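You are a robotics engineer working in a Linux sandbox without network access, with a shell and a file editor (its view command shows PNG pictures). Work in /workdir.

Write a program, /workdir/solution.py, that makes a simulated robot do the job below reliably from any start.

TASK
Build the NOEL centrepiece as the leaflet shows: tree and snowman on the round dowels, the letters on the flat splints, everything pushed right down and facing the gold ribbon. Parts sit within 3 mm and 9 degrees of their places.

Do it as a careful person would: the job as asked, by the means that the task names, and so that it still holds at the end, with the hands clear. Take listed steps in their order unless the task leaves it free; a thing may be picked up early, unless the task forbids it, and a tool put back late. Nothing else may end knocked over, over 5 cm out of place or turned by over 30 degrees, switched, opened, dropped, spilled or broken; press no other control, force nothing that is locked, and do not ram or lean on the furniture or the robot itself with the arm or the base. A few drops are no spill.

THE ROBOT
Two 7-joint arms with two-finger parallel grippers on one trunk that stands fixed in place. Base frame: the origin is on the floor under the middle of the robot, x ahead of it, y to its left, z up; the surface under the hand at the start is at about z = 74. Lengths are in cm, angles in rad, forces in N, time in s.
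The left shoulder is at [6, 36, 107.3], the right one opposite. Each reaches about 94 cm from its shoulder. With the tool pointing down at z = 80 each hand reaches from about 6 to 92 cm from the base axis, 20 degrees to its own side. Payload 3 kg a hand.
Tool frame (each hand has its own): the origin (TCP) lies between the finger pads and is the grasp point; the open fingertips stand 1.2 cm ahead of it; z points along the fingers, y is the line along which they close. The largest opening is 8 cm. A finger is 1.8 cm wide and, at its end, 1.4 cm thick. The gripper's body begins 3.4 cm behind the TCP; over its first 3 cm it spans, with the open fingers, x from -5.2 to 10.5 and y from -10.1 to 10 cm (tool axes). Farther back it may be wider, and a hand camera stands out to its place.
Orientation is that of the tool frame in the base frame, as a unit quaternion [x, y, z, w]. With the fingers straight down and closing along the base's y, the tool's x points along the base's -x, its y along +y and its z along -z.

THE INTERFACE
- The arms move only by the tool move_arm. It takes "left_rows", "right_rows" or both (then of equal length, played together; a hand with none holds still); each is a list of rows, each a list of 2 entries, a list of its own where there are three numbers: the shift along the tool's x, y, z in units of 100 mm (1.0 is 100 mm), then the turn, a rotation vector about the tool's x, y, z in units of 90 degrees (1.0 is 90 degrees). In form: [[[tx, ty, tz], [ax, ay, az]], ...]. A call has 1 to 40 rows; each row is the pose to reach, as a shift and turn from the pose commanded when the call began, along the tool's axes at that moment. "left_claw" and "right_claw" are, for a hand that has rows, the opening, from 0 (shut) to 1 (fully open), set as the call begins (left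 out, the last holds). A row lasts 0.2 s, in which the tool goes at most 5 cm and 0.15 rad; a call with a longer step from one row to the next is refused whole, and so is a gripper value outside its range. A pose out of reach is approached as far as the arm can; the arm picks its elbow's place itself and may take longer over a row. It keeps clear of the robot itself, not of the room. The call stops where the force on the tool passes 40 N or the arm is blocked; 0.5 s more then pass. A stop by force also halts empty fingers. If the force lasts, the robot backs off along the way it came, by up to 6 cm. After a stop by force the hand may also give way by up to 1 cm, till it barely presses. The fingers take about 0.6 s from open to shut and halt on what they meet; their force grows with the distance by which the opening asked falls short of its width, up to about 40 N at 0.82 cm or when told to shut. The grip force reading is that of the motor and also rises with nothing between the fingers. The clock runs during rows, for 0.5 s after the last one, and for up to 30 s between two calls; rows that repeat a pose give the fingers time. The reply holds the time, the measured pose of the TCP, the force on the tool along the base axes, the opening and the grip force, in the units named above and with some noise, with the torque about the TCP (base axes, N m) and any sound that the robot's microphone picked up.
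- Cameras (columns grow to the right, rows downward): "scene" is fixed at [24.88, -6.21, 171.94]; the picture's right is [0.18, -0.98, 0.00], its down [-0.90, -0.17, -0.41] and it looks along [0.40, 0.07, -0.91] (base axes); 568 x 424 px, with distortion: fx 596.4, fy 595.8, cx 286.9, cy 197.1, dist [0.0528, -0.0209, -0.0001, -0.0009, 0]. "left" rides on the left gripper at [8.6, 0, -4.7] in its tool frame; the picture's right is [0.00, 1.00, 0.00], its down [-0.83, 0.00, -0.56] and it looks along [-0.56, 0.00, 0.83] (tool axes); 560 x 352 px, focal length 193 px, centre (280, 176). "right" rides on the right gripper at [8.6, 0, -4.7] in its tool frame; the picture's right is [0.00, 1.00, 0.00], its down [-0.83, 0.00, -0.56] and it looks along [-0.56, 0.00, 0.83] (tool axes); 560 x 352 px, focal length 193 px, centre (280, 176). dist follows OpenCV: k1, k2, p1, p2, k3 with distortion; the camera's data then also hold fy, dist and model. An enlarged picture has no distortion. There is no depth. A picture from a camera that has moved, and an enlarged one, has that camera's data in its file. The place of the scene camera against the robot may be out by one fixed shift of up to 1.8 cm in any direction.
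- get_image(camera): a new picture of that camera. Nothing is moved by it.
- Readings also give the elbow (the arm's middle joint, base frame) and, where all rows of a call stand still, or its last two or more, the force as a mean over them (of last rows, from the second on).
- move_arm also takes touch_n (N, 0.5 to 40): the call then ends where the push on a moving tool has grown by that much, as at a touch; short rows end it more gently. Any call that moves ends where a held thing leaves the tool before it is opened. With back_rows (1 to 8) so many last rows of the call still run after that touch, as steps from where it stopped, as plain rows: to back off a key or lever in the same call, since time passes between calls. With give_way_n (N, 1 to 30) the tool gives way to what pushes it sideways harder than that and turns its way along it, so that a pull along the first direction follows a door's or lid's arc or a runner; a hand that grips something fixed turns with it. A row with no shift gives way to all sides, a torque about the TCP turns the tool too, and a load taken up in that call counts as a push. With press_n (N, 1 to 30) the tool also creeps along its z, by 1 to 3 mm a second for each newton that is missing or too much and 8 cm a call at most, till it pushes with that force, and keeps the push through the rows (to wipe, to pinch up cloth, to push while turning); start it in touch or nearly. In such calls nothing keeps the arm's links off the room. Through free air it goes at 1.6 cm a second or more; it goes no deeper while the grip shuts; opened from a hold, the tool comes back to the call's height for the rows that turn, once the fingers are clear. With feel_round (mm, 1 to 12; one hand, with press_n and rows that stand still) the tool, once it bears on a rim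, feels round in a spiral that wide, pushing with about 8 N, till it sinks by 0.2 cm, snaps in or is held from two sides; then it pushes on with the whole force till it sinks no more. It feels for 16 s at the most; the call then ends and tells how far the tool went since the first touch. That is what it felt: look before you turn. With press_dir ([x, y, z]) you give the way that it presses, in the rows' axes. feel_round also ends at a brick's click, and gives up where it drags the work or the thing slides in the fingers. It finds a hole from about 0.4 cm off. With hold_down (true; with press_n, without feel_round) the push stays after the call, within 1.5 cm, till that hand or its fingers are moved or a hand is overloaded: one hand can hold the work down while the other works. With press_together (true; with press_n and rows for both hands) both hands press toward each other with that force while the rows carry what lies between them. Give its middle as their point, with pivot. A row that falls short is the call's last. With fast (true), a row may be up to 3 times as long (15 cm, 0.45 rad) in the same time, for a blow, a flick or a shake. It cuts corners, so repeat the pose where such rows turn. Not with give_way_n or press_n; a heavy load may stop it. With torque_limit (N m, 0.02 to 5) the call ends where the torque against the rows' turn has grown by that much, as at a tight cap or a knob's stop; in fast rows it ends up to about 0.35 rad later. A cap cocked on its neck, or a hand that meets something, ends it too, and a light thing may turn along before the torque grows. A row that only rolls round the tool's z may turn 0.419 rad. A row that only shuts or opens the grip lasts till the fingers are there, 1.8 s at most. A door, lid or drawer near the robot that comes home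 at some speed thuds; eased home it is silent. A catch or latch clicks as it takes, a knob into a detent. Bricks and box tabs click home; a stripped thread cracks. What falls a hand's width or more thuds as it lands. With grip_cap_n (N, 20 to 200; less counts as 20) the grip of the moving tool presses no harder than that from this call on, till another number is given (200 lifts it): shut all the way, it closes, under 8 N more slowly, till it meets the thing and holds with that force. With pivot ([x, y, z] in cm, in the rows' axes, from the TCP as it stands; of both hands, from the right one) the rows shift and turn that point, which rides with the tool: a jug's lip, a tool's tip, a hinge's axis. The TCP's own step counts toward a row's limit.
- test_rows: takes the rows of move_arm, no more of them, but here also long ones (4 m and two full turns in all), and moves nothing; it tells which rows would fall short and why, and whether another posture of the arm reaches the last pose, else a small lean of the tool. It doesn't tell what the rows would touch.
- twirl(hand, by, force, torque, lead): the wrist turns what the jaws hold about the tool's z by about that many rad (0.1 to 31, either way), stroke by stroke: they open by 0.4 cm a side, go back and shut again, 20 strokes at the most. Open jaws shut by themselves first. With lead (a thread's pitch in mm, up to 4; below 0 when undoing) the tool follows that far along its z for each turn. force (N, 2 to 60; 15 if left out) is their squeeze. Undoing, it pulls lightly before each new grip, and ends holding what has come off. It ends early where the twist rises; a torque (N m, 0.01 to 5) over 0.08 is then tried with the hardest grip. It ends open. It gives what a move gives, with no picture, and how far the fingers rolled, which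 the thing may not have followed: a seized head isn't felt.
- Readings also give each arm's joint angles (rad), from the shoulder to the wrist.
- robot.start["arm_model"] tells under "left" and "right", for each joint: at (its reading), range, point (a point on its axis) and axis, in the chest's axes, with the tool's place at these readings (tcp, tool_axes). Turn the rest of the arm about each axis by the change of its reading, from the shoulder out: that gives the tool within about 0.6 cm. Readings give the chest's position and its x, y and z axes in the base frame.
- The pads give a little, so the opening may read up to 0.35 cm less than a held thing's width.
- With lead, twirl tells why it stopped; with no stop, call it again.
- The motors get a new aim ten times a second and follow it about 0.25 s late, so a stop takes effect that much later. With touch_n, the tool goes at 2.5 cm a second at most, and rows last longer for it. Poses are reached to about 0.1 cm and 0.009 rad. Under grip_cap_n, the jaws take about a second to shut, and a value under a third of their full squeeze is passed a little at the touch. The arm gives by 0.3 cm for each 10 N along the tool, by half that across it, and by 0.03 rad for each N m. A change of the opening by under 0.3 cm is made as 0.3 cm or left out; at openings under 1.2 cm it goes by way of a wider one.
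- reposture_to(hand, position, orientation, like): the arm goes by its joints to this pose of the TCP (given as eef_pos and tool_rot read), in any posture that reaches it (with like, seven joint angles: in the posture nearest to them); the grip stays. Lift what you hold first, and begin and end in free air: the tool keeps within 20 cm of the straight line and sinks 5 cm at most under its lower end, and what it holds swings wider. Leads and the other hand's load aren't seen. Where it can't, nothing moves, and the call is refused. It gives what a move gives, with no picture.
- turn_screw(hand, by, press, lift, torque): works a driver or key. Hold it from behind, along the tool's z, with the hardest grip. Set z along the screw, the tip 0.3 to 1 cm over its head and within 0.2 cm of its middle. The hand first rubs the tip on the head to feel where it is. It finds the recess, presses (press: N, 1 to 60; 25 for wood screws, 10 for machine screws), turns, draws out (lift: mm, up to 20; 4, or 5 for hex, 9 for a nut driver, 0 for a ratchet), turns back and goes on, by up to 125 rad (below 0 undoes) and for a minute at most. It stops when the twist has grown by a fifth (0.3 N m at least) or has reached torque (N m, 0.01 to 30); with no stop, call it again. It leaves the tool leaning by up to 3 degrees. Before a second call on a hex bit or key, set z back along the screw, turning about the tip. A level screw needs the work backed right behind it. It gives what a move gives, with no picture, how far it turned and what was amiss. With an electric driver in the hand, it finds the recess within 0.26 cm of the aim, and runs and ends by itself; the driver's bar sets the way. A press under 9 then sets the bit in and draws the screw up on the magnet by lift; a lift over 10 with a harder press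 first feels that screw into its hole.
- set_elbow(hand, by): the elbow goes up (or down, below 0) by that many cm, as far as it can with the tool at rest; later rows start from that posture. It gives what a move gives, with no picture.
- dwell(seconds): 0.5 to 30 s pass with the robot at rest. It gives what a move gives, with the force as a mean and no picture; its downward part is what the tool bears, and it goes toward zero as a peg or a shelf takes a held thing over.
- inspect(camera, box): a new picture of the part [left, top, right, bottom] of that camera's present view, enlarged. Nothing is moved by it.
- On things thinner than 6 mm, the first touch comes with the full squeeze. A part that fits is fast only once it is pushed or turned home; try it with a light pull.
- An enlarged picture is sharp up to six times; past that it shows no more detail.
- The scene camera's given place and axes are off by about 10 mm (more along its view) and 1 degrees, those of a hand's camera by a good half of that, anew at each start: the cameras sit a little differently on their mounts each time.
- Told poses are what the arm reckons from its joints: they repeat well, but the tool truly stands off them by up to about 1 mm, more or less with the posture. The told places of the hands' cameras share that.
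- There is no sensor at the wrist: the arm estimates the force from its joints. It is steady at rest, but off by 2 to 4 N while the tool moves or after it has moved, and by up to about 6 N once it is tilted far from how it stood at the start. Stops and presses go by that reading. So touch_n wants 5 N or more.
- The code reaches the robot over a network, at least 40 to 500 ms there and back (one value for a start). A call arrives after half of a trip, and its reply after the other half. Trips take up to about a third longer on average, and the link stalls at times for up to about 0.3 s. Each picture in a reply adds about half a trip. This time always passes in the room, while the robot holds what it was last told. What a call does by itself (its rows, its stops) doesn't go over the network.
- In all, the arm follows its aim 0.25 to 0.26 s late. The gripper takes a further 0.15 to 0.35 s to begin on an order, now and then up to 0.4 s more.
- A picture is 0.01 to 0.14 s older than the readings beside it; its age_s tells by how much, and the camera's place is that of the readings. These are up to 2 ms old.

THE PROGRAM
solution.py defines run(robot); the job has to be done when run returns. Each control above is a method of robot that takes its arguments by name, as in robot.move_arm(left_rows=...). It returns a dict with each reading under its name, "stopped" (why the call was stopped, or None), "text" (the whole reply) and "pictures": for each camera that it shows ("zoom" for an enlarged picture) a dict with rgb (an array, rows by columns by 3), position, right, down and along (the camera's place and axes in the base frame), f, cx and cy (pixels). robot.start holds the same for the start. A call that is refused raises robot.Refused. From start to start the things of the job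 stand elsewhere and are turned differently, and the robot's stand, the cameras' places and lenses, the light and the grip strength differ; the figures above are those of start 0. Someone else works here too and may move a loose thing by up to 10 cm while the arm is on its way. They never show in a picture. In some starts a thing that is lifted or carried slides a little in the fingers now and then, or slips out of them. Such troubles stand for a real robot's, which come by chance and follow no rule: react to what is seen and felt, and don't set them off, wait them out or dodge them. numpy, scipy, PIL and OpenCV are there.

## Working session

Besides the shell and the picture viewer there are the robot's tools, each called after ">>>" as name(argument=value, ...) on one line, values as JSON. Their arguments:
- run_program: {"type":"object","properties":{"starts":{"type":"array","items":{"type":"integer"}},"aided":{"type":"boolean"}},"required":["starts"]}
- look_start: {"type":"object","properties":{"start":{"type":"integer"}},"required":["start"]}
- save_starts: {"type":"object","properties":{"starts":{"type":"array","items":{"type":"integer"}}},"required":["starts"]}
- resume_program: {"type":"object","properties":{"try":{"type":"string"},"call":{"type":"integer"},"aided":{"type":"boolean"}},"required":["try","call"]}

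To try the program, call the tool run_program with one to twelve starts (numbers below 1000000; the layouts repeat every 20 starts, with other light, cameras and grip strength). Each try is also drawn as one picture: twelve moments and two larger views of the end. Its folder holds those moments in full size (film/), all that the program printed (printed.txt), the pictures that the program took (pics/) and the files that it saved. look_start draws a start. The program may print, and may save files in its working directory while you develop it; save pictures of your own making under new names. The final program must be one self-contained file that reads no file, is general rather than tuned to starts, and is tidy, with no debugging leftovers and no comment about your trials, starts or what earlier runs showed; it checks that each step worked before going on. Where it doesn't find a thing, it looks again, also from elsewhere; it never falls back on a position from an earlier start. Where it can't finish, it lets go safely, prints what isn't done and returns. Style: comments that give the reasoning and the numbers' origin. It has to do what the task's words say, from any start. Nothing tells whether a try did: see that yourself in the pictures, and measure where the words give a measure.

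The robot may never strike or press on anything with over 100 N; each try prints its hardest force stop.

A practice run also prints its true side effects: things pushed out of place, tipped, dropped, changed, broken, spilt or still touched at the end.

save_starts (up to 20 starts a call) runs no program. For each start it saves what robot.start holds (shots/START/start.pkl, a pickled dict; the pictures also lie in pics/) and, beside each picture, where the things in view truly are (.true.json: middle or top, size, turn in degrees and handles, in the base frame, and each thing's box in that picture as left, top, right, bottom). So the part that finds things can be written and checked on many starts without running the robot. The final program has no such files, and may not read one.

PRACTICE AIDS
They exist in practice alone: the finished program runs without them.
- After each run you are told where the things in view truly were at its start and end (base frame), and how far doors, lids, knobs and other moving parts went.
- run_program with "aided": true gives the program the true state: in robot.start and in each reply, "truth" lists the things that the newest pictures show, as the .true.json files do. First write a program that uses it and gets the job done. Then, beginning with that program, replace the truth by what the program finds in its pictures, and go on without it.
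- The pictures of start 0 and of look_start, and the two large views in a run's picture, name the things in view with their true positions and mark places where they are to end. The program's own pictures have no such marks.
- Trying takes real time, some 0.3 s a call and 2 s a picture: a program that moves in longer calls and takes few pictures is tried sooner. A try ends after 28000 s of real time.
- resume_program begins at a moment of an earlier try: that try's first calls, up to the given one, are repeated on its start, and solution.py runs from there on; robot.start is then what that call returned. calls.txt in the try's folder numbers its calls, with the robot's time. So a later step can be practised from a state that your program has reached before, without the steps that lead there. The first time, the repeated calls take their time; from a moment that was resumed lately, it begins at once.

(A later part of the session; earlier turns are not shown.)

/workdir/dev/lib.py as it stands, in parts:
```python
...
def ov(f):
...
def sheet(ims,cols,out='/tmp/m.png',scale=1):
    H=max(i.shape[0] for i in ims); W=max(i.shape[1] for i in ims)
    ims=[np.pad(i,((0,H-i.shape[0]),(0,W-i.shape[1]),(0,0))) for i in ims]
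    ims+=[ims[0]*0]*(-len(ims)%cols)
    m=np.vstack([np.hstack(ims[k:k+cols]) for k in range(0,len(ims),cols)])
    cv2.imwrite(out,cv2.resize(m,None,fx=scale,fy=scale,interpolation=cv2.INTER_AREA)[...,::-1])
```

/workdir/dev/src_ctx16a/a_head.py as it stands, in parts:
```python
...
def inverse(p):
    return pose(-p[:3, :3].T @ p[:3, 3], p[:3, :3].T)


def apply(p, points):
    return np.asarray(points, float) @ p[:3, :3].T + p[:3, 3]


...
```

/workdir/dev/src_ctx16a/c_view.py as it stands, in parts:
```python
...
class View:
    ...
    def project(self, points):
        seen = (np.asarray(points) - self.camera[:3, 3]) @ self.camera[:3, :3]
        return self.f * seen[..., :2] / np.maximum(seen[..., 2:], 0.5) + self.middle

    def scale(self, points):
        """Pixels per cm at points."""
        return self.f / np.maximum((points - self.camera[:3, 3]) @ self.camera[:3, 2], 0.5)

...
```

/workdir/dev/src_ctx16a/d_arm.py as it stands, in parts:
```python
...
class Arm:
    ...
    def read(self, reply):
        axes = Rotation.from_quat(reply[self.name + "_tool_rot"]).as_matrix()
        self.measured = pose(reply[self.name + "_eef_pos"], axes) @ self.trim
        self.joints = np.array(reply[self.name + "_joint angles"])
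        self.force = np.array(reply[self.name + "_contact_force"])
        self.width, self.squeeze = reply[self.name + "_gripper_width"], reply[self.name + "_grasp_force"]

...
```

```bash
cd /workdir/dev; cat hook_ball.py; echo ------; cat hook_drop.py; echo -----; cat src/b_yparts.py; cat src/d_hand.py; cat src/c_wsearch.py
```

```text
def series(arm,cmd,cap,n=9):
    arm.attempt(*[arm.aim]*2,opening=cmd,grip_cap_n=cap); out=[(arm.width,arm.squeeze)]
    for _ in range(n): arm.read(arm.robot.dwell(seconds=0.5)); out.append((arm.width,arm.squeeze))
    log('   series',round(cmd,2),cap,' '.join('%.2f/%.1f'%o for o in out))
def trial(job,part,cmd,cap):
    try:
        job.find_missing(); P=Planner(job.bench,job.arms,part)
        home=at_height(Bench.settled(part,part.pose),part.pose[2,3])
        plan=job.feasible(P.plans(part.pose,[home],0.3)); arm=plan.arm
        oc=arm.claw; arm.claw=lambda o,**k: series(arm,cmd,cap)
        try: job.pick(plan)
        finally: arm.claw=oc
        top=shifted(arm.aim,EZ*1)
        for k in range(2):
            arm.attempt(shifted(top,(0,0,8)),top,shifted(top,(0,0,8)),top); job.in_hand(arm)
        job.set_down(plan)
    except Mishap as e: log('fail',e); job.recover()
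def work(job):
    job.prepare(); b=job.bench
    for idx,w,sq in ((7,5.0,(1.0,1.4,1.8,1.0,1.4,1.8)),(8,3.9,(1.0,1.35,1.0,1.35)),(16,2.0,(0.55,0.7,0.55,0.7)),(15,2.0,(0.55,0.7))):
        part=b.parts[idx]; part.grips=[g for g in part.grips if g.width==w and g.tool[2,2]<-0.99]
        for s in sq: trial(job,part,w-s,200)
Job.work=work
------
# ---- dev hook: lets go of parts on their way, once each, to practise the recovery
DROPPED=set(); START=int(os.getcwd().split('start')[-1]); RNG=np.random.default_rng(START)
LINES={int(l.split(':')[0]):l.split(':')[1] for l in open('/workdir/dev/drop.txt') if ':' in l}
DROP=[int(k) for k in LINES[START].split() if k[0]!='+']; ALSO=[int(k) for k in LINES[START].split() if k[0]=='+']
_insert=Job.insert
def insert(self,plan):
    k=self.bench.parts.index(plan.part); arm=plan.arm
    if k in DROP and k not in DROPPED:
        DROPPED.add(k)
        way=self.over(arm,shifted(plan.goal@inverse(arm.load.pose),EZ*(plan.part.depth+4)))
        path=arm.between(arm.aim,way,2.0); n=max(int(len(path)*RNG.uniform(.2,.8)),1)
        arm.move(*path[:n])
        arm.play(path[n:n+3] or path[-1:],**{arm.name+'_claw':1.0}); arm.wait(); arm.wait()
        log('DROPPED at',arm.measured[:3,3])
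        raise Mishap('test drop')
    return _insert(self,plan)
Job.insert=insert
def build(self):
    b=self.bench; failed=[]
    for k,part in enumerate(b.parts):
        if k not in DROP+ALSO or part.peg and any(f is part.peg or f.peg is part.peg for f in failed): continue
        t0=ST['t']
        while not part.done:
            part.steps+=1
            try:
                if part.steps>10 or not self.find_missing():
                    failed.append(part); print('GAVE UP',part.name); log('GAVE UP',part.name)
                    b.things=[t for t in b.things if t.pose is not None]
                    break
                self.step(part)
            except Mishap as e: print(part.name,e); self.recover()
        if k in DROP: print('>>',part.name,part.done,'steps',part.steps,'time %.0f'%(ST['t']-t0))
    return False
Job.build=build
-----
# ---------------------------------------------------------------- the kit
# Sizes are as measured in close pictures of the kit. A part's frame lies in the middle of its foot, on
# its hole or slot, z up; in its place its axes are the plinth's, so its front faces -x.


def bar(left, right, low, high):
    return [(left, low), (right, low), (right, high), (left, high)]


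def letter_shape(outlines):
    return Shape([("red", prism(outline, 2.0)) for outline in outlines], [("dark", EZ * 0.05, -EZ, 0.18)])


def letter_o():
    corner = [(1.15 + 1.4 * np.cos(a), 1.7 + 1.4 * np.sin(a)) for a in np.radians((0, 30, 60, 90))]
    quarters = list(itertools.product((-1, 1), repeat=2))
    sides = [[(s * u, 3.1 + t * v) for u, v in [*corner, (1.05, 3.1)] for t in (-1, 1)] for s in (-1, 1)]
    ends = [bar(-1.15, 1.15, 0, 1.5), bar(-1.15, 1.15, 4.7, 6.2)]
    fillets = [[(s * u, 3.1 + t * v) for u, v in ((1.05, 1.6), (0.6, 1.6), (1.05, 1.15))] for s, t in quarters]
    return letter_shape(sides + ends + fillets)


def tier_shape(radius, top):
    return Shape([("green", lathe([(radius, 0), (radius, 0.72), (top, 1.93)]))],
                 [("dark", EZ * 1.83, EZ, 0.32), ("dark", EZ * 0.1, -EZ, 0.32)])


def star_shape():
    tips = [((1.9, 0.85)[k % 2] * np.sin(k * np.pi / 5), 2.6 + (1.9, 0.85)[k % 2] * np.cos(k * np.pi / 5))
            for k in range(10)]
    points = [prism([(0, 2.6), tips[k - 1], tips[k], tips[k + 1]], 1.0) for k in range(0, 10, 2)]
    foot = [lathe([(1.0, 0), (1.0, 0.18), (0.7, 0.35)], 24), lathe([(0.55, 0.2), (0.55, 1.5), (0.3, 2.0)], 24)]
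    return Shape([("gold", piece) for piece in points + foot])


def ball_shape(radius, height, beads, extras=()):
    """A ball with its middle at a height, cut flat at both ends and bored through; beads are
    (paint, bearing, elevation, radius)."""
    angles = np.linspace(-1, 1, 11) * np.arcsin(height / radius)
    marks = [("dark", EZ * (height + s * (height - 0.04)), s * EZ, 0.38) for s in (1, -1)]
    for paint, bearing, elevation, size in beads:
        out = turn(EZ * bearing) @ (-np.cos(elevation), 0, np.sin(elevation))
        marks.append((paint, EZ * height + out * (radius + 0.03), out, size))
    return Shape([("white", lathe([(radius * np.cos(a), height + radius * np.sin(a)) for a in angles], 24)), *extras],
                 marks)


DOWEL = Shape([("wood", lathe([(0.135, 0), (0.3, 0.35), (0.3, 10.55), (0.135, 10.9)], 16))])
SPLINT = Shape([("wood", np.vstack([box((-0.15, -0.4, 0.25), (0.15, 0.4, 2.95)),
                                    box((-0.063, -0.24, 0), (0.063, 0.24, 3.2))]))], spacing=0.1)
TIERS = [tier_shape(*radii) for radii in ((2.8, 1.7), (2.3, 1.2), (1.8, 0.7), (1.3, 0.6))]
STAR = star_shape()
BODY = ball_shape(2.5, 2.25, [("red", 0, elevation, 0.2) for elevation in (0.45, 0.09, -0.25)])
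FACE = ((0.38, 0.29, 0.17), (0.17, -0.37, 0.1), (0.48, -0.3, 0.1))  # its one half: an eye, and two beads of the mouth
HEAD = ball_shape(1.95, 1.75, [("dark", side * bearing, *rest) for bearing, *rest in FACE for side in (-1, 1)],
                  [("orange", lathe([(0.27, 1.8), (0.05, 2.92)], 12) @ turn(EY * -np.pi / 2).T + EZ * 1.75)])
HAT = Shape([("black", lathe([(1.7, 0), (1.7, 0.24)])), ("red", lathe([(1.11, 0.24), (1.11, 0.73)])),
             ("black", lathe([(1.11, 0.73), (1.11, 2.1)]))], bands=[("red", 1.11, 0.25, 0.73)])
# The N's slot is under its left leg, the others' in their middles.
LETTER_N = letter_shape([bar(-0.75, 0.75, 0, 6.2), bar(2.85, 4.35, 0, 6.2),
                         [(-0.75, 6.2), (0.75, 6.2), (4.35, 0), (2.85, 0)]])
LETTER_O = letter_o()
LETTER_E = letter_shape([bar(-2.25, -0.65, 0, 6.2), bar(-0.65, 2.25, 0, 1.5), bar(-0.65, 1.75, 2.4, 3.8),
                         bar(-0.65, 2.25, 4.7, 6.2)])
LETTER_L = letter_shape([bar(-2.2, -0.6, 0, 6.2), bar(-0.6, 2.2, 0, 1.5)])

DOWEL_RACK = Shape([("wood", box((-1.3, -3.3, 0), (1.3, 3.3, 2.4)))])
SPLINT_RACK = Shape([("wood", box((-1.3, -5.2, 0), (1.3, 5.2, 1.4)))])
# The leaflet leans back on its props; its frame lies under the middle of its lower edge.
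LEAFLET = Shape([("cream", np.array([(x, y, z) for x, z in ((0, 0.4), (15.3, 26.9), (19.3, 0), (0.7, 0))
                                     for y in (-21, 21)]))], spacing=0.8)
# ---------------------------------------------------------------- room for the hand

# One finger in the tool frame, its pad's face on y = 0: the tip, then the shank that flares out behind.
FINGER = Shape([("white", box((-0.92, -0.03, -0.9), (0.92, 1.48, 1.2))),
                ("white", np.vstack([box((-0.95, 0.6, -0.9), (0.95, 1.48, -0.89)),
                                     box((-1.1, 1.6, -3.6), (1.1, 2.8, -2.3))]))], spacing=0.15)
PAD_MIDDLE = 0.3  # ahead of the TCP
# The rest of the hand as it shows in the other hand's camera, grown by 2 mm: the palm's front and
# back, the box beside it, the camera's stalk, the camera and the wrist.
HAND_SKIN = np.vstack([Convex(corners).skin(spacing) for corners, spacing in (
    (box((-2.5, -10.4, -6), (2.5, 10.4, -3.2)), 0.5), (box((-3.2, -10.4, -11), (3.2, 10.4, -5.8)), 0.7),
    (box((-5.4, -1.8, -8.2), (-2.5, 1.8, -4.4)), 0.5), (box((2, -0.9, -9.2), (8, 0.9, -4.8)), 0.5),
    (box((7.1, -2, -8.2), (11.5, 2, -3.4)), 0.5), (lathe([(5.7, -10.8), (7, -28)], 16), 1.0))])


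def in_the_way(view, shape):
    """What the hand puts between its camera and a shape: its fingers and what they hold."""
    things = [(FINGER, pose(EY * side * view.opening / 2, turn(EZ * np.pi * (side < 0)))) for side in (1, -1)]
    if view.load and view.load.part.shape is not shape:
        things.append((view.load.part.shape, view.load.pose))
    return [(thing, view.tool @ where) for thing, where in things]


def finger_points(*openings):
    """Points all over the fingers, at each of the openings."""
    return np.vstack([(FINGER.skin + EY * opening / 2) * (1, side, 1) for side in (1, -1) for opening in openings])


def hand_points(*openings):
    return np.vstack([HAND_SKIN, finger_points(*openings)])


class Relief:
    """How high things stand over each cell of the table. The hand always comes and leaves straight
    down and up, so what is clear of this relief is clear on the way, too."""
    CELL, CORNER, SIZE = 0.125, np.array([10.0, -70.0]), np.array([880, 1120])

    def __init__(self, things, floor):
        heights = np.full(self.SIZE, floor, np.float32)
        for shape, placed in things:
            for piece in shape.pieces:
                corners = self.cells(apply(placed, piece.corners))
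                window = tuple(map(slice, corners.min(0), corners.max(0) + 1))
                places = np.moveaxis(np.mgrid[window], 0, -1) * self.CELL + self.CORNER - placed[:2, 3]
                normals = piece.normals @ placed[:3, :3].T
                slopes = np.where(np.abs(normals[:, 2]) < 1e-6, 1e-6, normals[:, 2])
                levels = placed[2, 3] - (places @ normals[:, :2].T + piece.offsets) / slopes
                top, bottom = levels[..., slopes > 0].min(-1), levels[..., slopes < 0].max(-1)
                heights[window] = np.maximum(heights[window], np.where(top > bottom, top, floor))
        self.grown = {0: heights}

    def cells(self, points):
        return np.clip(np.rint((points[..., :2] - self.CORNER) / self.CELL).astype(int), 0, self.SIZE - 1)

    def heights(self, points, berth=0):
        """The height of the highest thing within a berth of each point, seen from above."""
        if berth not in self.grown:
            size = 2 * round(berth / self.CELL) + 1
            self.grown[berth] = cv2.dilate(self.grown[0], cv2.getStructuringElement(cv2.MORPH_ELLIPSE, (size, size)))
        return self.grown[berth][tuple(self.cells(points).T)]

    def rise(self, points, berth):
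        """How far points have to be raised to be clear by a berth; below 0 if they are clear."""
        return (self.heights(points, berth) - points[:, 2]).max()
# ---------------------------------------------------------------- searching for a shape

SPOT_BLUR = 0.15  # about what a bead may be out by

def best_views(views, point, count=5):
    """The views that show a point largest."""
    return sorted((v for v in views if v.inside(v.project(point), 15) and v.scale(point) < v.f / 6),
                  key=lambda v: -v.scale(point))[:count]


def turns_about_z(axes, count, span=2 * np.pi):
    return [turn(EZ * span * k / count) @ axes for k in range(count)]


def spiral(count):
    """Directions spread evenly from straight up to straight down, a golden angle apart."""
    heights, bearings = np.linspace(1, -1, count), 2.4 * np.arange(count)
    return np.c_[np.sqrt(1 - heights ** 2)[:, None] * np.c_[np.cos(bearings), np.sin(bearings)], heights]


def resting_sides(shape):
    """The normals of those sides of a shape's hull that have its weight over them."""
    hull, weight = Convex(shape.corners), shape.skin.mean(0)
    feet = weight - hull.normals * (hull.normals @ weight + hull.offsets)[:, None]
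    return hull.normals[hull.distance(feet) < 1e-3]


def stances_on(downs, shape, symmetry):
    """The axes of a shape with any of these directions down, in turns that move its ends by 7 mm."""
    kept, stances = [], []
    for down in downs:
        if all(axes @ down @ other < 0.98 for other in kept for axes in turns_about_z(np.eye(3), symmetry)):
            kept.append(down)
            count = 1 if symmetry > 2 and abs(down[2]) > 0.99 else round(9 * shape.radius)
            stances += turns_about_z(turn(swing(down, -EZ)), count)
    return stances


def painted_cells(paint, cells, views, cell, known):
    """Those ground cells near which most views agree that something of this paint stands, besides the known things."""
    standing = np.zeros(len(cells), bool)
    for height in (0.3, 1.0, 2.0):
        points, votes, seeing = cells + EZ * height, 0, 0
        for view in views:
            sees = view.inside(view.project(points))
            votes = votes + sees * view.paint_maps(paint)[0][view.nearest(points)] / 255
            seeing = seeing + sees
        index = np.flatnonzero((votes > 0.55 * seeing) & (votes > 1.2))
        for shape, placed in known:
            if shape.paint == paint:
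                index = index[shape.distance(apply(inverse(placed), points[index])) > 0.25]
        standing[index] = True
    near = KDTree(cells[standing]).query(cells, distance_upper_bound=5 * cell)[0] if standing.any() else np.inf
    return cells[np.isfinite(near) & np.ones(len(cells), bool)]


def search(shape, stances, cells, views, count=6, tile=6.0):
    """The poses, among the stances (axes) set down on the cells, whose outlines lie best on
    edges of the shape's paint. Within a tile the outline is taken to be the same."""
    found = []
    tiles = np.unique(cells[:, :2] // tile, axis=0, return_inverse=True)[1].ravel()
    for group in (cells[tiles == k] for k in np.unique(tiles)):
        centre = group.mean(0)
        chosen = best_views(views, centre + EZ)
        for axes in stances if len(chosen) > 1 else ():
            placed = shape.set_on(centre, axes)
            body = apply(placed, 0.8 * shape.skin[::max(len(shape.skin) // 12, 1)] + 0.2 * shape.middle)
            scores = []
            for view in chosen:
                index, _, points, _, normals = outline(shape, placed, view)
                keep = np.flatnonzero(shape.paints[index] == list(PAINTS).index(shape.paint))
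                if len(keep) > 10:
                    keep = keep[np.linspace(0, len(keep) - 1, 48).astype(int)]
                    painted, edges = view.paint_maps(shape.paint)
                    directions = np.round(np.arctan2(normals[keep, 1], normals[keep, 0]) * 8 / np.pi).astype(int) % 8
                    shifts = (group - centre)[:, None]
                    scores.append(edges[(directions, *view.nearest(points[keep] + shifts))].mean(1)
                                  * (0.3 + painted[view.nearest(body + shifts)].mean(1) / 255))
            if len(scores) > 1:
                score = np.sum(scores, 0) / (len(scores) + 0.3)
                found.append((score.max(), shifted(placed, group[score.argmax()] - centre)))
    kept = []
    for _, placed in sorted(found, key=lambda entry: -entry[0]):
        if all(np.linalg.norm(apply(placed, shape.middle) - apply(other, shape.middle)) > 0.8
               or gap(placed, other)[1] > 0.7 for other in kept):
            kept.append(placed)
            if len(kept) == count:
                break
    return kept


def spots_in(view, shape, scale):
    """For the paints of a shape's marks, how much of a spot each pixel is, blurred by SPOT_BLUR. A spot is
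    what a closing fills: the dark ground beside an outline is too wide for that."""
    colours = view.colours(0.04 * scale)
    kernel = np.ones((2 * int(1.5 * scale * max(mark[3] for mark in shape.marks)) + 1,) * 2, np.uint8)
    filled = cv2.morphologyEx(colours, cv2.MORPH_CLOSE, kernel)
    contrast = np.clip((filled - colours).max(2) / (filled.max(2) + 0.1) / 0.3 - 0.3, 0, 1)
    return {paint: cv2.GaussianBlur(likeness(colours, list(PAINTS).index(paint)) * (1 if paint == "orange" else contrast),
                                    (0, 0), SPOT_BLUR * scale) for paint in ("dark", "red", "orange")}


def best_turn(shape, placed, views, others, threaded):
    """A ball's outline says nothing of its turn, and most letters look the same upside down. Of the turns
    that keep the outline, this is the one that puts bores, slots, beads and nose on spots of their paints and sizes."""
    if shape.paint == "white":
        # Steps of 0.09 rad: upside down, the body has its buttons less than 0.2 rad from where they belong.
        # Each turn has its twin upside down, with the same bore and nose, so that only the beads decide.
        pivot, spins = shape.pieces[0].middle, np.array(turns_about_z(turn(EZ * yaw_of(placed)), 72))
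        choices = np.vstack([turn(swing(EZ, up)) @ spins for up in ([EZ] if threaded else spiral(1600)[:800])])
        choices = choices if threaded else np.vstack([choices, choices @ turn(EX * np.pi)])
    else:
        pivot = shape.middle
        choices = placed[:3, :3] @ [flip for flip in map(turn, (0 * EX, *np.pi * np.eye(3)))
                                    if shape.distance((shape.corners - pivot) @ flip + pivot).max() < 0.1]
    centre, ups = apply(placed, pivot), choices[:, 2, 2]
    score = len(views) * (0.1 * (ups > 0.995) + 0.08 * (ups < -0.995))  # most often it stands
    for view in views:
        scale, eye = view.scale(centre), view.camera[:3, 3]
        front = centre + shape.radius * unit(eye - centre)
        if any(other.hides(apply(inverse(where), eye), apply(inverse(where), front[None]))[0] for other, where in others):
            continue
        view = view.cut(view.project(centre[None]), 6 * scale)[0]
        free = np.ones((view.height, view.width), np.uint8)  # a finger's edge would pass for a dark spot
        for finger, where in in_the_way(view, shape):
            cv2.fillConvexPoly(free, cv2.convexHull(np.int32(view.project(apply(where, finger.corners)))), 0)
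        free, shown = cv2.distanceTransform(free, cv2.DIST_L2, 3) > 0.5 * scale, spots_in(view, shape, scale)
        for paint, middle, normal, radius in [*shape.marks, *[("orange", HEAD.pieces[1].middle, -EX, 0.3)] * (shape is HEAD)]:
            points = centre + choices @ (middle - pivot)
            pixels, facing = view.nearest(points), np.sum(choices @ normal * (eye - points), 1) / np.linalg.norm(eye - centre)
            # The nose stands out from the ball. A slot is faint, dark red in red.
            due = (facing > (-0.3 if paint == "orange" else 0.33)) * (0.2 if shape.paint == "red" else radius ** 2 / (radius ** 2 + 1.5 * SPOT_BLUR ** 2))
            score = score + free[pixels] * due * (2 * shown[paint][pixels] - due)  # what it takes off the squared error
    return pose(centre, choices[score.argmax()]) @ pose(-pivot)
```

```bash
cd /workdir/dev; cat stat_ball2.py; cat lg.sh
```

```text
import sys,re,glob,numpy as np,collections
R=collections.defaultdict(list)
for f in sorted(glob.glob('/workdir/runs/*/log.txt')):
    n=int(f.split('/')[-2][:3])
    if n<int(sys.argv[1]): continue
    L=open(f).read().split('\n')
    for i,l in enumerate(L):
        if re.search('PICK the (head|body)',l):
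            j=i+1
            while j<len(L) and not re.search('PICK|BUILD|sight|MISHAP step|PRESENT|let go',L[j]): j+=1
            B=L[i:j+1]; m=re.search(r'PICK the (\S+) .*open (\S+) .* to \[.*?\] yaw (\S+) lean \[(.*?)\]',l)
            if not re.search(r'to \[\s*\S+\s+\S+\s+(77\.[5-8]|82\.[0-3])\]',l): continue
            lean=np.hypot(*map(float,m[4].split()))
            cl=[re.search(r'close \S+ (\S+) (\S+) (\S+)',x) for x in B if ' close ' in x]
            rel=[re.search(r'rel \[(.*?)\]',x)[1].split() for x in B if 'rel [' in x]
            R[(m[1],abs(round(float(m[3])/15)*15))].append('%s:%d,o%s,%s%s%s'%(f.split('/')[-2][9:],round(lean),m[2],'|'.join(c[3] for c in cl),' x'+rel[0][0] if rel else '',' !!' if 'MISHAP' in B[-1] else ''))
for k in sorted(R): print(k,len(R[k]),'  '.join(R[k]))
#!/bin/bash
# compact log view: lg.sh RUN from to
grep -v "   test" /workdir/runs/$1/log.txt | awk -v a=${2:-0} -v b=${3:-99999} '$1>=a && $1<=b {$2=""; print}' | grep -v "refit.*True" | sed 's/ seen [0-9]* / /; s/ F \[.*//; s/ q \[.*//; s/ \+/ /g; s/\[ /[/g' | cut -c1-180
```

```bash
cd /workdir/dev; cat lib.py; ls ../runs/060_start117/ov/*find*; ./lg.sh 060_start117 | tail -32; cat src/b_shape.py | sed -n 1,146p
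```

```text
import sys,glob,pickle
G={}
for f in sorted(glob.glob('/workdir/dev/src/*.py')): exec(compile(open(f).read(),f,'exec'),globals())
np.set_printoptions(precision=3,suppress=True,linewidth=200)
class FakeArm:
    def __init__(s,mount,width=8,gains=None): s.mount=mount; s.width=width; s.load=None; s.gains=np.ones(3) if gains is None else gains
def mkview(d,mount,gains=None):
    cam=d['tool']@MOUNT
    return View(dict(position=cam[:3,3],right=cam[:3,0],down=cam[:3,1],along=cam[:3,2],f=d['f'],cx=d['middle'][0],cy=d['middle'][1],rgb=d['rgb']),FakeArm(mount,d['opening'],gains))
STARTS=(0,2,4,7,10,11,15,19)
def load(s,r='012'): return pickle.load(open(f'/workdir/runs/{r}_start{s}/survey.pkl','rb'))
KIT={p.name:p for p in kit()}
def view_of(d):
    rgb=cv2.imdecode(d['jpg'],1)
    v=View.__new__(View); v.tool,v.camera,v.f,v.middle,v.rgb,v.opening,v.gains=d['tool'],d['camera'],d['f'],d['middle'],rgb,d['opening'],d['gains']
    v.height,v.width=rgb.shape[:2]; v.maps={}
    v.load=d['load'] and Load(KIT[d['load'][0]],None,d['load'][1])
    return v
def ov(f):
    d=pickle.load(open(f,'rb')); b=Bench(d['frame']); T={t.name:t for t in b.things}
    if 'others' in d:
        for n,p in d['others']: T[n].pose=p
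        d['part']=T[d['thing']]
    else:
        for t,p in zip(b.things,d['poses']): t.pose=p
        for t,p in zip(b.parts,d['done']): t.done=p
    d['views']=[view_of(v) for v in d['views']]; d['bench']=b; d['T']=T
    return d
def draw(shape,placed,view,others=(),warp=np.eye(4),img=None):
    if img is None: img=np.ascontiguousarray(np.uint8(np.clip(view.rgb,0,255)))
    index,crease,points,pixels,normals=outline(shape,warp@placed,view,[*others,*in_the_way(view,shape)])
    if len(index)<2: return img
    off,sure=find_edges(view,pixels,normals,shape.paints[index],crease,0.08*np.median(view.scale(points)))
    for p,s in zip(pixels,sure):
        cv2.circle(img,tuple(int(round(x)) for x in p*16),24,(0,255,255) if s>0.5 else (255,0,255),-1,cv2.LINE_AA,4)
    return img
def sheet(ims,cols,out='/tmp/m.png',scale=1):
    H=max(i.shape[0] for i in ims); W=max(i.shape[1] for i in ims)
    ims=[np.pad(i,((0,H-i.shape[0]),(0,W-i.shape[1]),(0,0))) for i in ims]
    ims+=[ims[0]*0]*(-len(ims)%cols)
    m=np.vstack([np.hstack(ims[k:k+cols]) for k in range(0,len(ims),cols)])
    cv2.imwrite(out,cv2.resize(m,None,fx=scale,fy=scale,interpolation=cv2.INTER_AREA)[...,::-1])
../runs/060_start117/ov/040_find.pkl
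../runs/060_start117/ov/096_find.pkl
../runs/060_start117/ov/099_find.pkl
../runs/060_start117/ov/120_find.pkl
../runs/060_start117/ov/129_find.pkl
../runs/060_start117/ov/130_find.pkl
../runs/060_start117/ov/131_find.pkl
../runs/060_start117/ov/132_find.pkl
../runs/060_start117/ov/133_find.pkl
../runs/060_start117/ov/134_find.pkl
../runs/060_start117/ov/135_find.pkl
../runs/060_start117/ov/136_find.pkl
../runs/060_start117/ov/137_find.pkl
../runs/060_start117/ov/138_find.pkl
../runs/060_start117/ov/139_find.pkl
../runs/060_start117/ov/140_find.pkl
../runs/060_start117/ov/141_find.pkl
1070 STOP row 3 (left hand): the held thing left the tool [] [54.17, 0.4, 104.76] [-1.4, 0.2, -1.3]
1075 close 2.85 True 2.84 8.2
1078 withdraw right [(2.74, 3.7, array([-1.5, 0.5, -1.2])), (4.54, 0.1, array([-0.4, -1.2, 3.3]))]
1084 untwist right [-0.12 -0.64 -0.28 2.26 -0.17 1.49 -0.34]
1087 hand w 2.74 N 4.0 rel [-0.34 -0.12 0.24] [-0.9 -0.8 -12.9] [127] sc 0.67 n 78 z 106.02
1087 PUT AWAY
1093 hand w 2.74 N 3.8 rel [-0.25 -0.13 0.21] [-1.4 -0.5 -13.1] [128] sc 0.81 n 1 z 79.31
1095 let go w 2.74 4.0
1118 untwist right [-0.12 -0.64 -0.28 2.26 -0.17 1.5 -0.34]
1142 find: missing ['the head'] found [] cpu 2
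1142 study the head
1142 MISHAP study it is not where it seemed to be
1142 MISHAP step it is not where it seemed to be
1149 untwist right [-0.12 -0.63 -0.28 2.26 -0.17 1.5 -0.34]
1173 find: missing ['the head'] found [] cpu 2
1176 untwist right [-0.12 -0.63 -0.28 2.26 -0.17 1.49 -0.34]
1202 find: missing ['the head'] found [] cpu 2
1205 untwist left [-0.12 -0.63 -0.29 2.26 -0.17 1.5 -0.34]
1229 find: missing ['the head'] found [] cpu 2
1253 find: missing ['the head'] found [] cpu 2
1277 find: missing ['the head'] found [] cpu 2
1303 find: missing ['the head'] found [] cpu 2
1329 find: missing ['the head'] found [] cpu 2
1355 find: missing ['the head'] found [] cpu 2
1358 untwist right [-0.12 -0.63 -0.28 2.26 -0.17 1.5 -0.34]
1382 find: missing ['the head'] found [] cpu 2
1385 untwist right [-0.12 -0.63 -0.28 2.26 -0.16 1.49 -0.34]
1409 find: missing ['the head'] found [] cpu 2
1435 find: missing ['the head'] found [] cpu 2
1459 find: missing ['the head'] found [] cpu 2
1462 untwist right [-0.12 -0.63 -0.28 2.26 -0.17 1.5 -0.34]
1462 END cpu 231 real 1272 MB 441 {'move_arm': (484, 509), 'get_image': (16, 6), 'test_rows': (278, 68), 'inspect': (507, 166), 'reposture_to': (14, 10), 'dwell': (163, 81)}
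# ---------------------------------------------------------------- shapes

# Each paint is a box in log(red / green), log(blue / green) and brightness (the plinth's top is 1).
PAINTS = {
    "red": ((0.6, -0.5, 0.08), (9, 0.6, 9)),
    "green": ((-9, -9, 0.08), (-0.4, -0.2, 9)),
    "gold": ((0.0, -9, 0.12), (0.6, -0.5, 9)),
    "orange": ((0.35, -9, 0.3), (1.2, -0.2, 9)),
    "wood": ((0.05, -0.9, 0.12), (0.5, -0.15, 9)),
    "cream": ((0.0, -0.4, 0.4), (0.2, -0.08, 9)),
    "white": ((-0.12, -0.2, 0.35), (0.14, 0.12, 9)),
    "black": ((-0.12, -0.2, 0), (0.25, 0.12, 0.36)),
    "dark": ((-9, -9, 0), (9, 9, 0.55)),
}
PAINT_BOXES = np.array(list(PAINTS.values()), np.float32)


def box(low, high):
    return np.array(list(itertools.product(*zip(low, high))), float)


def lathe(profile, facets=32):
    """Corner points of a solid turned about z, from its (radius, height) pairs."""
    angles = np.arange(facets) * 2 * np.pi / facets
    return np.array([(r * np.cos(a), r * np.sin(a), z) for r, z in profile for a in angles])


def prism(outline, thickness):
    """Corner points of a plate that faces -x, from its outline as a reader sees it (right, up)."""
    return np.array([(x, -u, z) for u, z in outline for x in (-thickness / 2, thickness / 2)])


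class Convex:
    def __init__(self, corners, paint=None):
        self.hull, self.paint = ConvexHull(corners), paint
        self.corners = self.hull.points[self.hull.vertices]
        planes = np.unique(self.hull.equations.round(5), axis=0)
        self.normals, self.offsets = planes[:, :3], planes[:, 3]
        self.middle = self.corners.mean(0)
        self.radius = np.linalg.norm(corners - self.middle, axis=1).max()

    def distance(self, points):
        """How far points lie outside, below 0 for those inside; a little short round corners."""
        return (points @ self.normals.T + self.offsets).max(-1)

    def hides(self, eye, points):
        """Which points have this piece between themselves and the eye."""
        rays = points - eye
        hidden = np.sum(np.cross(rays, self.middle - eye) ** 2, 1) < self.radius ** 2 * np.sum(rays ** 2, 1)
        if hidden.any():
            slope = rays[hidden] @ self.normals.T + 1e-12
            crossing = -(self.normals @ eye + self.offsets) / slope
            enter = np.where(slope < 0, crossing, 0).max(1, initial=0)
            hidden[hidden] = enter < np.where(slope > 0, crossing, 1).min(1, initial=1)
        return hidden

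    def edges(self, spacing):
        """Rows of (point, tangent, one face's normal, the other's, length) along the edges."""
        hull, rows = self.hull, []
        for face, corner in np.argwhere(hull.neighbors > np.arange(len(hull.neighbors))[:, None]):
            first, second = hull.equations[[face, hull.neighbors[face, corner]], :3]
            if first @ second < 0.99999:
                a, b = hull.points[np.delete(hull.simplices[face], corner)]
                length = np.linalg.norm(b - a)
                count = max(round(length / spacing), 1)
                rows += [(*(a + s * (b - a)), *((b - a) / length), *first, *second, length / count)
                         for s in (np.arange(count) + 0.5) / count]
        return np.array(rows)

    def skin(self, spacing):
        """Points all over the surface."""
        points = [self.corners]
        for a, b, c in self.hull.points[self.hull.simplices]:
            count = int(np.ceil(max(np.linalg.norm([b - a, c - a, c - b], axis=1)) / spacing * 1.5))
            steps = np.array([(i, j) for i in range(count + 1) for j in range(count + 1 - i)]) / count
            points.append(a + steps @ (b - a, c - a))
        points = np.vstack(points)
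        return points[np.unique(np.round(points / spacing * 1.3), axis=0, return_index=True)[1]]


class Shape:
    """A union of painted convex pieces, with sample points on the edges that a camera can see.
    Marks are painted circles on it: (paint, middle, normal, radius). Bands are painted round its
    z axis: (paint, radius, low, high)."""

    def __init__(self, pieces, marks=(), bands=(), spacing=0.2):
        self.paint, self.marks = pieces[0][0], marks
        self.pieces = [Convex(corners, paint) for paint, corners in pieces]
        self.corners = np.vstack([piece.corners for piece in self.pieces])
        self.middle = (self.corners.min(0) + self.corners.max(0)) / 2
        self.radius = np.linalg.norm(self.corners - self.middle, axis=1).max()
        self.skin = np.vstack([piece.skin(2 * spacing) for piece in self.pieces])
        self.core = np.vstack([(piece.corners + piece.middle) / 2 for piece in self.pieces])
        rows, paints = [], []
        for (paint, _), piece in zip(pieces, self.pieces):
            edges = piece.edges(spacing)
            # An edge that lies on an earlier piece is there already, or is none. Nor is there
            # one where a later piece carries on from either face.
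            for other in self.pieces[:len(rows)]:
                edges = edges[other.distance(edges[:, :3]) > 1e-3]
            for other in self.pieces[len(rows) + 1:]:
                for a, b in ((6, 9), (9, 6)):
                    probe = edges[:, :3] + 0.02 * edges[:, a:a + 3] - 0.005 * edges[:, b:b + 3]
                    edges = edges[other.distance(probe) > 0]
            rows.append(np.c_[edges, edges[:, 6:9] + edges[:, 9:12], np.zeros(len(edges))])
            paints += [paint] * len(edges)
        for paint, middle, normal, radius in (mark for mark in marks if mark[3] > 0.15):  # a smaller one is all blur
            for out in lathe([(1, 0)], 12) @ turn(swing(EZ, normal)).T:
                rows.append([[*(middle + radius * out), *np.cross(normal, out), *normal, *normal, 0.2, *out, 1]])
                paints.append(paint)
        for paint, radius, *heights in bands:
            for (z, way), out in itertools.product(zip(heights, (-EZ, EZ)), lathe([(1, 0)])):
                rows.append([[*(radius * out + EZ * z), *np.cross(EZ, out), *out, *out, 0.4, *way, 1]])
                paints.append(paint)
        rows = np.vstack(rows)
        self.points, self.tangents, self.first, self.second = np.split(rows[:, :12], 4, 1)
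        self.lengths, self.outward, self.marked = rows[:, 12], rows[:, 13:16], rows[:, 16] > 0
        self.paints = np.array([list(PAINTS).index(paint) for paint in paints])
        self.sharp = np.sum(self.first * self.second, 1) < np.cos(0.6)
        # Sight is tested just off the surface; a hole's rim lies under its chamfer.
        self.lifted = self.points + np.where(self.marked[:, None], 0.2, 0.015) * (self.first + self.second) / 2

    def set_on(self, spot, axes):
        """The pose with these axes that has its middle over a spot and its lowest corner level with it."""
        return pose(spot - (*(axes @ self.middle)[:2], (self.corners @ axes[2]).min()), axes)

    def distance(self, points):
        return np.min([piece.distance(points) for piece in self.pieces], 0)

    def holds(self, points):
        """Whether any of the points lies well inside: a quarter of the way to a piece's middle."""
        return any(piece.distance(points).min() < piece.distance(piece.middle) / 4 for piece in self.pieces)

    def hides(self, eye, points):
        return np.any([piece.hides(eye, points) for piece in self.pieces], 0)

    def visible(self, eye):
        """The samples that show as edges from the eye, and which of them are creases, not outline."""
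        rays = eye - self.points
        rays /= np.linalg.norm(rays, axis=1)[:, None]
        first, second = np.sum(rays * self.first, 1), np.sum(rays * self.second, 1)
        crease = (first > 0.1) & (second > 0.1) & self.sharp
        shown = np.where(self.marked, first > 0.4, crease | (first * second < 0))
        index = np.flatnonzero(shown & (np.abs(np.sum(rays * self.tangents, 1)) < 0.93))
        index = index[~self.hides(eye, self.lifted[index])]
        return index, crease[index]
```

```bash
cd /workdir/dev; cat > t1.py <<'E'
exec(open('/workdir/dev/lib.py').read())
d=ov('/workdir/runs/060_start117/ov/130_find.pkl'); b=d['bench']; print(b.frame[:3,3])
P=np.array([53.9,-2.5,76.7]); ims=[]
for v in d['views']:
    p=v.project(P[None])[0]; print(p,v.scale(P))
    x,y=int(p[0]),int(p[1]); im=np.pad(v.rgb,((150,150),(150,150),(0,0)))[y:y+300,x:x+300]; ims.append(im)
sheet(ims,4)
print(apply(inverse(b.frame),P))
E
python3 t1.py; sed -n 1,192p src/c_view.py
```

```text
[45.853 -0.029 77.636]
[554.268 377.859] 11.705133114997924
[627.885 318.669] 12.928525010167373
[558.12  235.681] 14.82588614866427
[473.835 296.17 ] 13.465962551196602
[ 8.046 -2.475 -0.936]
# ---------------------------------------------------------------- pictures


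class View:
    """A hand camera's picture with the camera's pose."""

    def __init__(self, data, arm):
        told = pose(data["position"], np.array([data["right"], data["down"], data["along"]]).T)
        self.tool = squared(told @ inverse(MOUNT))
        self.camera = self.tool @ arm.mount
        self.f, self.middle = data["f"], np.array([data["cx"], data["cy"]])
        self.rgb = data["rgb"]
        self.height, self.width = self.rgb.shape[:2]
        self.opening, self.load, self.gains = arm.width, arm.load, arm.gains
        self.maps = {}  # of one paint at a time, as they are big

    def project(self, points):
        seen = (np.asarray(points) - self.camera[:3, 3]) @ self.camera[:3, :3]
        return self.f * seen[..., :2] / np.maximum(seen[..., 2:], 0.5) + self.middle

    def scale(self, points):
        """Pixels per cm at points."""
        return self.f / np.maximum((points - self.camera[:3, 3]) @ self.camera[:3, 2], 0.5)

    def inside(self, pixels, border=1):
        return ((pixels >= border) & (pixels <= (self.width - 1 - border, self.height - 1 - border))).all(-1)

    def cut(self, pixels, margin):
        """The part of this view round some pixels, and its corner in the whole."""
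        low, high = (np.clip(bound, 0, (self.width - 1, self.height - 1)).astype(int)
                     for bound in (pixels.min(0) - margin, pixels.max(0) + margin))
        part = copy.copy(self)
        part.rgb, part.middle = self.rgb[low[1]:high[1] + 1, low[0]:high[0] + 1], self.middle - low
        part.height, part.width = part.rgb.shape[:2]
        return part, low

    def colours(self, blur):
        """The picture with the plinth's white as (1, 1, 1), blurred by that many pixels."""
        return cv2.GaussianBlur(cv2.transform(np.float32(self.rgb), np.diag(self.gains)), (0, 0), max(blur, 0.7))

    def paint_maps(self, paint):
        """Where the paint shows, and where its edges run for each of eight directions of their
        normals. These are smeared by 3 pixels, about a cell of the search."""
        if paint not in self.maps:
            colours = self.colours(1)
            painted = likeness(colours, list(PAINTS).index(paint))
            dx, dy = (cv2.Sobel(colours, -1, *order, scale=0.25) for order in ((1, 0), (0, 1)))
            xx, xy, yy = (dx * dx).sum(2), (dx * dy).sum(2), (dy * dy).sum(2)
            contrast = np.sqrt(xx + yy) / (colours.max(2) + 0.15)
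            strength = contrast / (contrast + 0.06) * (contrast > 0.025) * cv2.dilate(painted, np.ones((5, 5)))
            direction = np.arctan2(2 * xy, xx - yy)  # twice the normal's angle
            edges = (strength * np.maximum(np.cos(direction - k * np.pi / 4), 0) ** 2 for k in range(8))
            edges = [cv2.blur(cv2.dilate(np.uint8(255 * edge), np.ones((5, 5))), (7, 7)) for edge in edges]
            self.maps = {paint: (np.uint8(255 * painted), np.array(edges))}
        return self.maps[paint]

    def nearest(self, points):
        """Row and column indexes of the pixels that show the points."""
        pixels = (self.project(points) + 0.5).astype(np.int32)
        return np.clip(pixels[..., 1], 0, self.height - 1), np.clip(pixels[..., 0], 0, self.width - 1)


def sample(image, pixels):
    """Bilinear lookup of an array of pixel places."""
    flat = np.asarray(pixels, np.float32).reshape(-1, 2)
    padded = np.pad(flat, ((0, -len(flat) % 1024), (0, 0))).reshape(-1, 1024, 2)
    values = cv2.remap(image, padded, None, cv2.INTER_LINEAR, borderMode=cv2.BORDER_REPLICATE)
    return values.reshape(-1, *image.shape[2:])[:len(flat)].reshape(*pixels.shape[:-1], *image.shape[2:])


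def stitch(quarters):
    """One picture from four. Each has its own exposure, so they are evened out at the seams."""
    def beside(left, right):
        ratio = np.median((right[:, 0].sum(1) + 1) / (left[:, -1].sum(1) + 1)) ** 0.5
        return np.hstack([left * ratio, right / ratio]).astype(np.float32)

    upper, lower = (beside(*pair).swapaxes(0, 1) for pair in np.float32(quarters).reshape(2, 2, *quarters[0].shape))
    whole = beside(upper, lower).swapaxes(0, 1)
    return np.ascontiguousarray(whole.clip(0, 255).round(), np.uint8)


def likeness(colours, paints):
    """From 0 to 1, how well colours fit paints (indexes into PAINTS)."""
    logs = np.log(colours + 0.03)
    traits = np.stack([logs[..., 0] - logs[..., 1], logs[..., 2] - logs[..., 1], colours.max(-1)], -1)
    margin = np.minimum(traits - PAINT_BOXES[paints, 0], PAINT_BOXES[paints, 1] - traits)
    return np.clip(1 + margin / np.float32((0.15, 0.15, 0.1)), 0, 1).prod(-1)


# ---------------------------------------------------------------- fitting a shape to pictures


def outline(shape, placed, view, others=()):
    """The edge samples of a shape that a view shows: their indexes, which are creases, their
    places, pixels and outward normals in the picture. Others are (shape, pose) pairs that may hide it."""
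    eye = view.camera[:3, 3]
    index, crease = shape.visible(apply(np.linalg.inv(placed), eye))
    points = apply(placed, shape.points[index])
    pixels = view.project(points)
    keep = view.inside(pixels, 4)
    middle = apply(placed, shape.middle) - eye
    for other, where in others:
        apart = np.linalg.norm(np.cross(unit(middle), apply(where, other.middle) - eye))
        if apart < shape.radius + other.radius:
            back = inverse(where)
            keep &= ~other.hides(apply(back, eye), apply(back @ placed, shape.lifted[index]))
    index, crease, points, pixels = index[keep], crease[keep], points[keep], pixels[keep]
    along = view.project(points + 0.01 * shape.tangents[index] @ placed[:3, :3].T) - pixels
    normals = along[:, ::-1] * (1, -1) / np.maximum(np.linalg.norm(along, axis=1), 1e-9)[:, None]
    out = view.project(points + 0.01 * shape.outward[index] @ placed[:3, :3].T) - pixels
    return index, crease, points, pixels, normals * np.where(np.sum(out * normals, 1) < 0, -1, 1)[:, None]


def find_edges(view, pixels, normals, paints, crease, reach):
    """For each sample, the offset in pixels to the best edge within reach (pixels) along its
    normal that has the sample's paint on its inner side, and how sure that edge is (0 to 1)."""
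    step = max(reach / 8, 0.75)
    count = max(int(np.ceil(reach / step)), 3)
    lines = pixels[:, None] + normals[:, None] * step * np.arange(-count - 4, count + 5)[:, None]
    aside = (normals[:, ::-1] * (1, -1))[:, None] * 1.5 * step
    part, corner = view.cut(pixels, (count + 9) * step)
    strips = sample(part.colours(0.8 * step), np.stack([lines - aside, lines, lines + aside]) - corner)
    colours = strips.mean(0)
    fits = likeness(colours, paints[:, None])
    slope = np.linalg.norm(colours[:, 4:-2] - colours[:, 2:-4], axis=2)
    before, peak, after = slope[:, :-2], slope[:, 1:-1], slope[:, 2:]
    inner, outer = np.maximum(fits[:, :-8], fits[:, 2:-6]), fits[:, 8:]
    grain = 1.3 * np.percentile(np.linalg.norm(strips[0] - strips[2], axis=2), 25)  # along an edge, little else changes
    contrast = np.maximum(peak - grain, 0) / (colours[:, 4:-4].max(2) + 0.15)
    sure = np.clip((contrast - 0.005) / 0.035, 0, 1) * inner * ((peak >= before) & (peak > after))
    sure *= np.where(crease[:, None], outer, 1)
    places = np.arange(-count, count + 1)
    merit = sure * np.minimum(contrast, 0.3) ** 0.5 * np.where(crease[:, None], 1, 1 - 0.6 * outer)
    best = np.argmax(merit * np.exp(-(places / count) ** 2), 1)
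    before, peak, after, sure = (a[np.arange(len(best)), best] for a in (before, peak, after, sure))
    fraction = np.clip(0.5 * (after - before) / np.maximum(2 * peak - before - after, 1e-6), -0.5, 0.5)
    return (places[best] + fraction) * step, sure


def squashed(view, factor):
    """Foam in the grip shows scaled along the closing line: that map of space."""
    return view.tool @ np.diag([1, factor, 1, 1]) @ inverse(view.tool)


def fit(shape, guess, views, others=(), reaches=(0.4, 0.25, 0.12, 0.08), spread=(1, 1, 1, 0.5, 0.5, 0.5),
        axes=np.eye(3), pivot=None, squash=(1, 1e-4), slack=0.06):
    """Moves a shape from a guessed pose until its edges lie on those in the views, searching
    within each of the reaches (cm) in turn. The guess is trusted to the spread: shifts of the pivot
    along, and turns about, the axes. Squash is the guess and spread of a held part's scaling.
    Each view may be out of place by the slack, as the arm's error changes with its posture.
    Returns the pose, the share of the edges that were found (0 to 1), and their length in cm."""
    pivot = shape.middle if pivot is None else pivot
    spread = np.r_[spread, squash[1], [slack] * 3 * len(views)]
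    basis = linalg.block_diag(axes, axes, np.eye(len(spread) - 6)) * spread
    total, placed = np.zeros(len(spread)), guess  # the total is in spreads
    for reach in (*reaches, None):
        rows, misses, weights, found, seen = [], [], [], 0, 0
        centre, changes = apply(placed, pivot), basis @ total
        for view, column in zip(views, itertools.count(7, 3)):
            warp = pose(changes[column:column + 3]) @ squashed(view, squash[0] + changes[6])
            index, crease, points, pixels, normals = outline(shape, warp @ placed, view, [*others, *in_the_way(view, shape)])
            if len(index) < 4:
                continue
            scale = view.scale(points)
            offsets, sure = find_edges(view, pixels, normals, shape.paints[index], crease,
                                       (reach or 0.08) * np.median(scale))
            # The direction in space in which a sample has to move to cross its edge fastest.
            across = np.c_[normals, -np.sum(normals * (pixels - view.middle), 1) / view.f] @ view.camera[:3, :3].T
            pulled, closing, plain = across @ warp[:3, :3], view.tool[:3, 1], apply(placed, shape.points[index])
            rows.append(np.zeros((len(index), len(spread))))
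            rows[-1][:, :6] = np.c_[pulled, np.cross(plain - centre, pulled)]
            rows[-1][:, 6] = (across @ closing) * ((plain - view.tool[:3, 3]) @ closing)
            rows[-1][:, column:column + 3] = across
            misses.append(offsets / scale)
            lengths = shape.lengths[index] * np.where(crease, 0.5, 1)
            # An edge is good to 0.2 mm and half a pixel; each cm of it counts as one measurement.
            noise = np.hypot(0.02, 0.5 / scale)
            weights.append(np.c_[sure * lengths / noise ** 2, np.hypot(1.5 * noise, 0.3 * (reach or 0))])
            found += np.sum(sure * lengths * np.exp(-(misses[-1] / noise / 2.2) ** 2))
            seen += lengths.sum()
        if not rows:
            return guess, 0, 0
        if reach is None:
            return squared(placed), found / seen, seen
        rows, misses, (weights, widths) = np.vstack(rows) @ basis, np.concatenate(misses), np.vstack(weights).T
        step = np.zeros(len(spread))
        for widening in (3, 2, 1.3, 1, 1):
            robust = weights / (1 + ((misses - rows @ step) / (widening * widths)) ** 2) ** 2
            step = np.linalg.solve(rows.T * robust @ rows + np.eye(len(step)), rows.T * robust @ misses - total)
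        total += step
        change = basis @ step
        placed = pose(centre + change[:3], turn(change[3:6])) @ pose(-centre) @ placed
```

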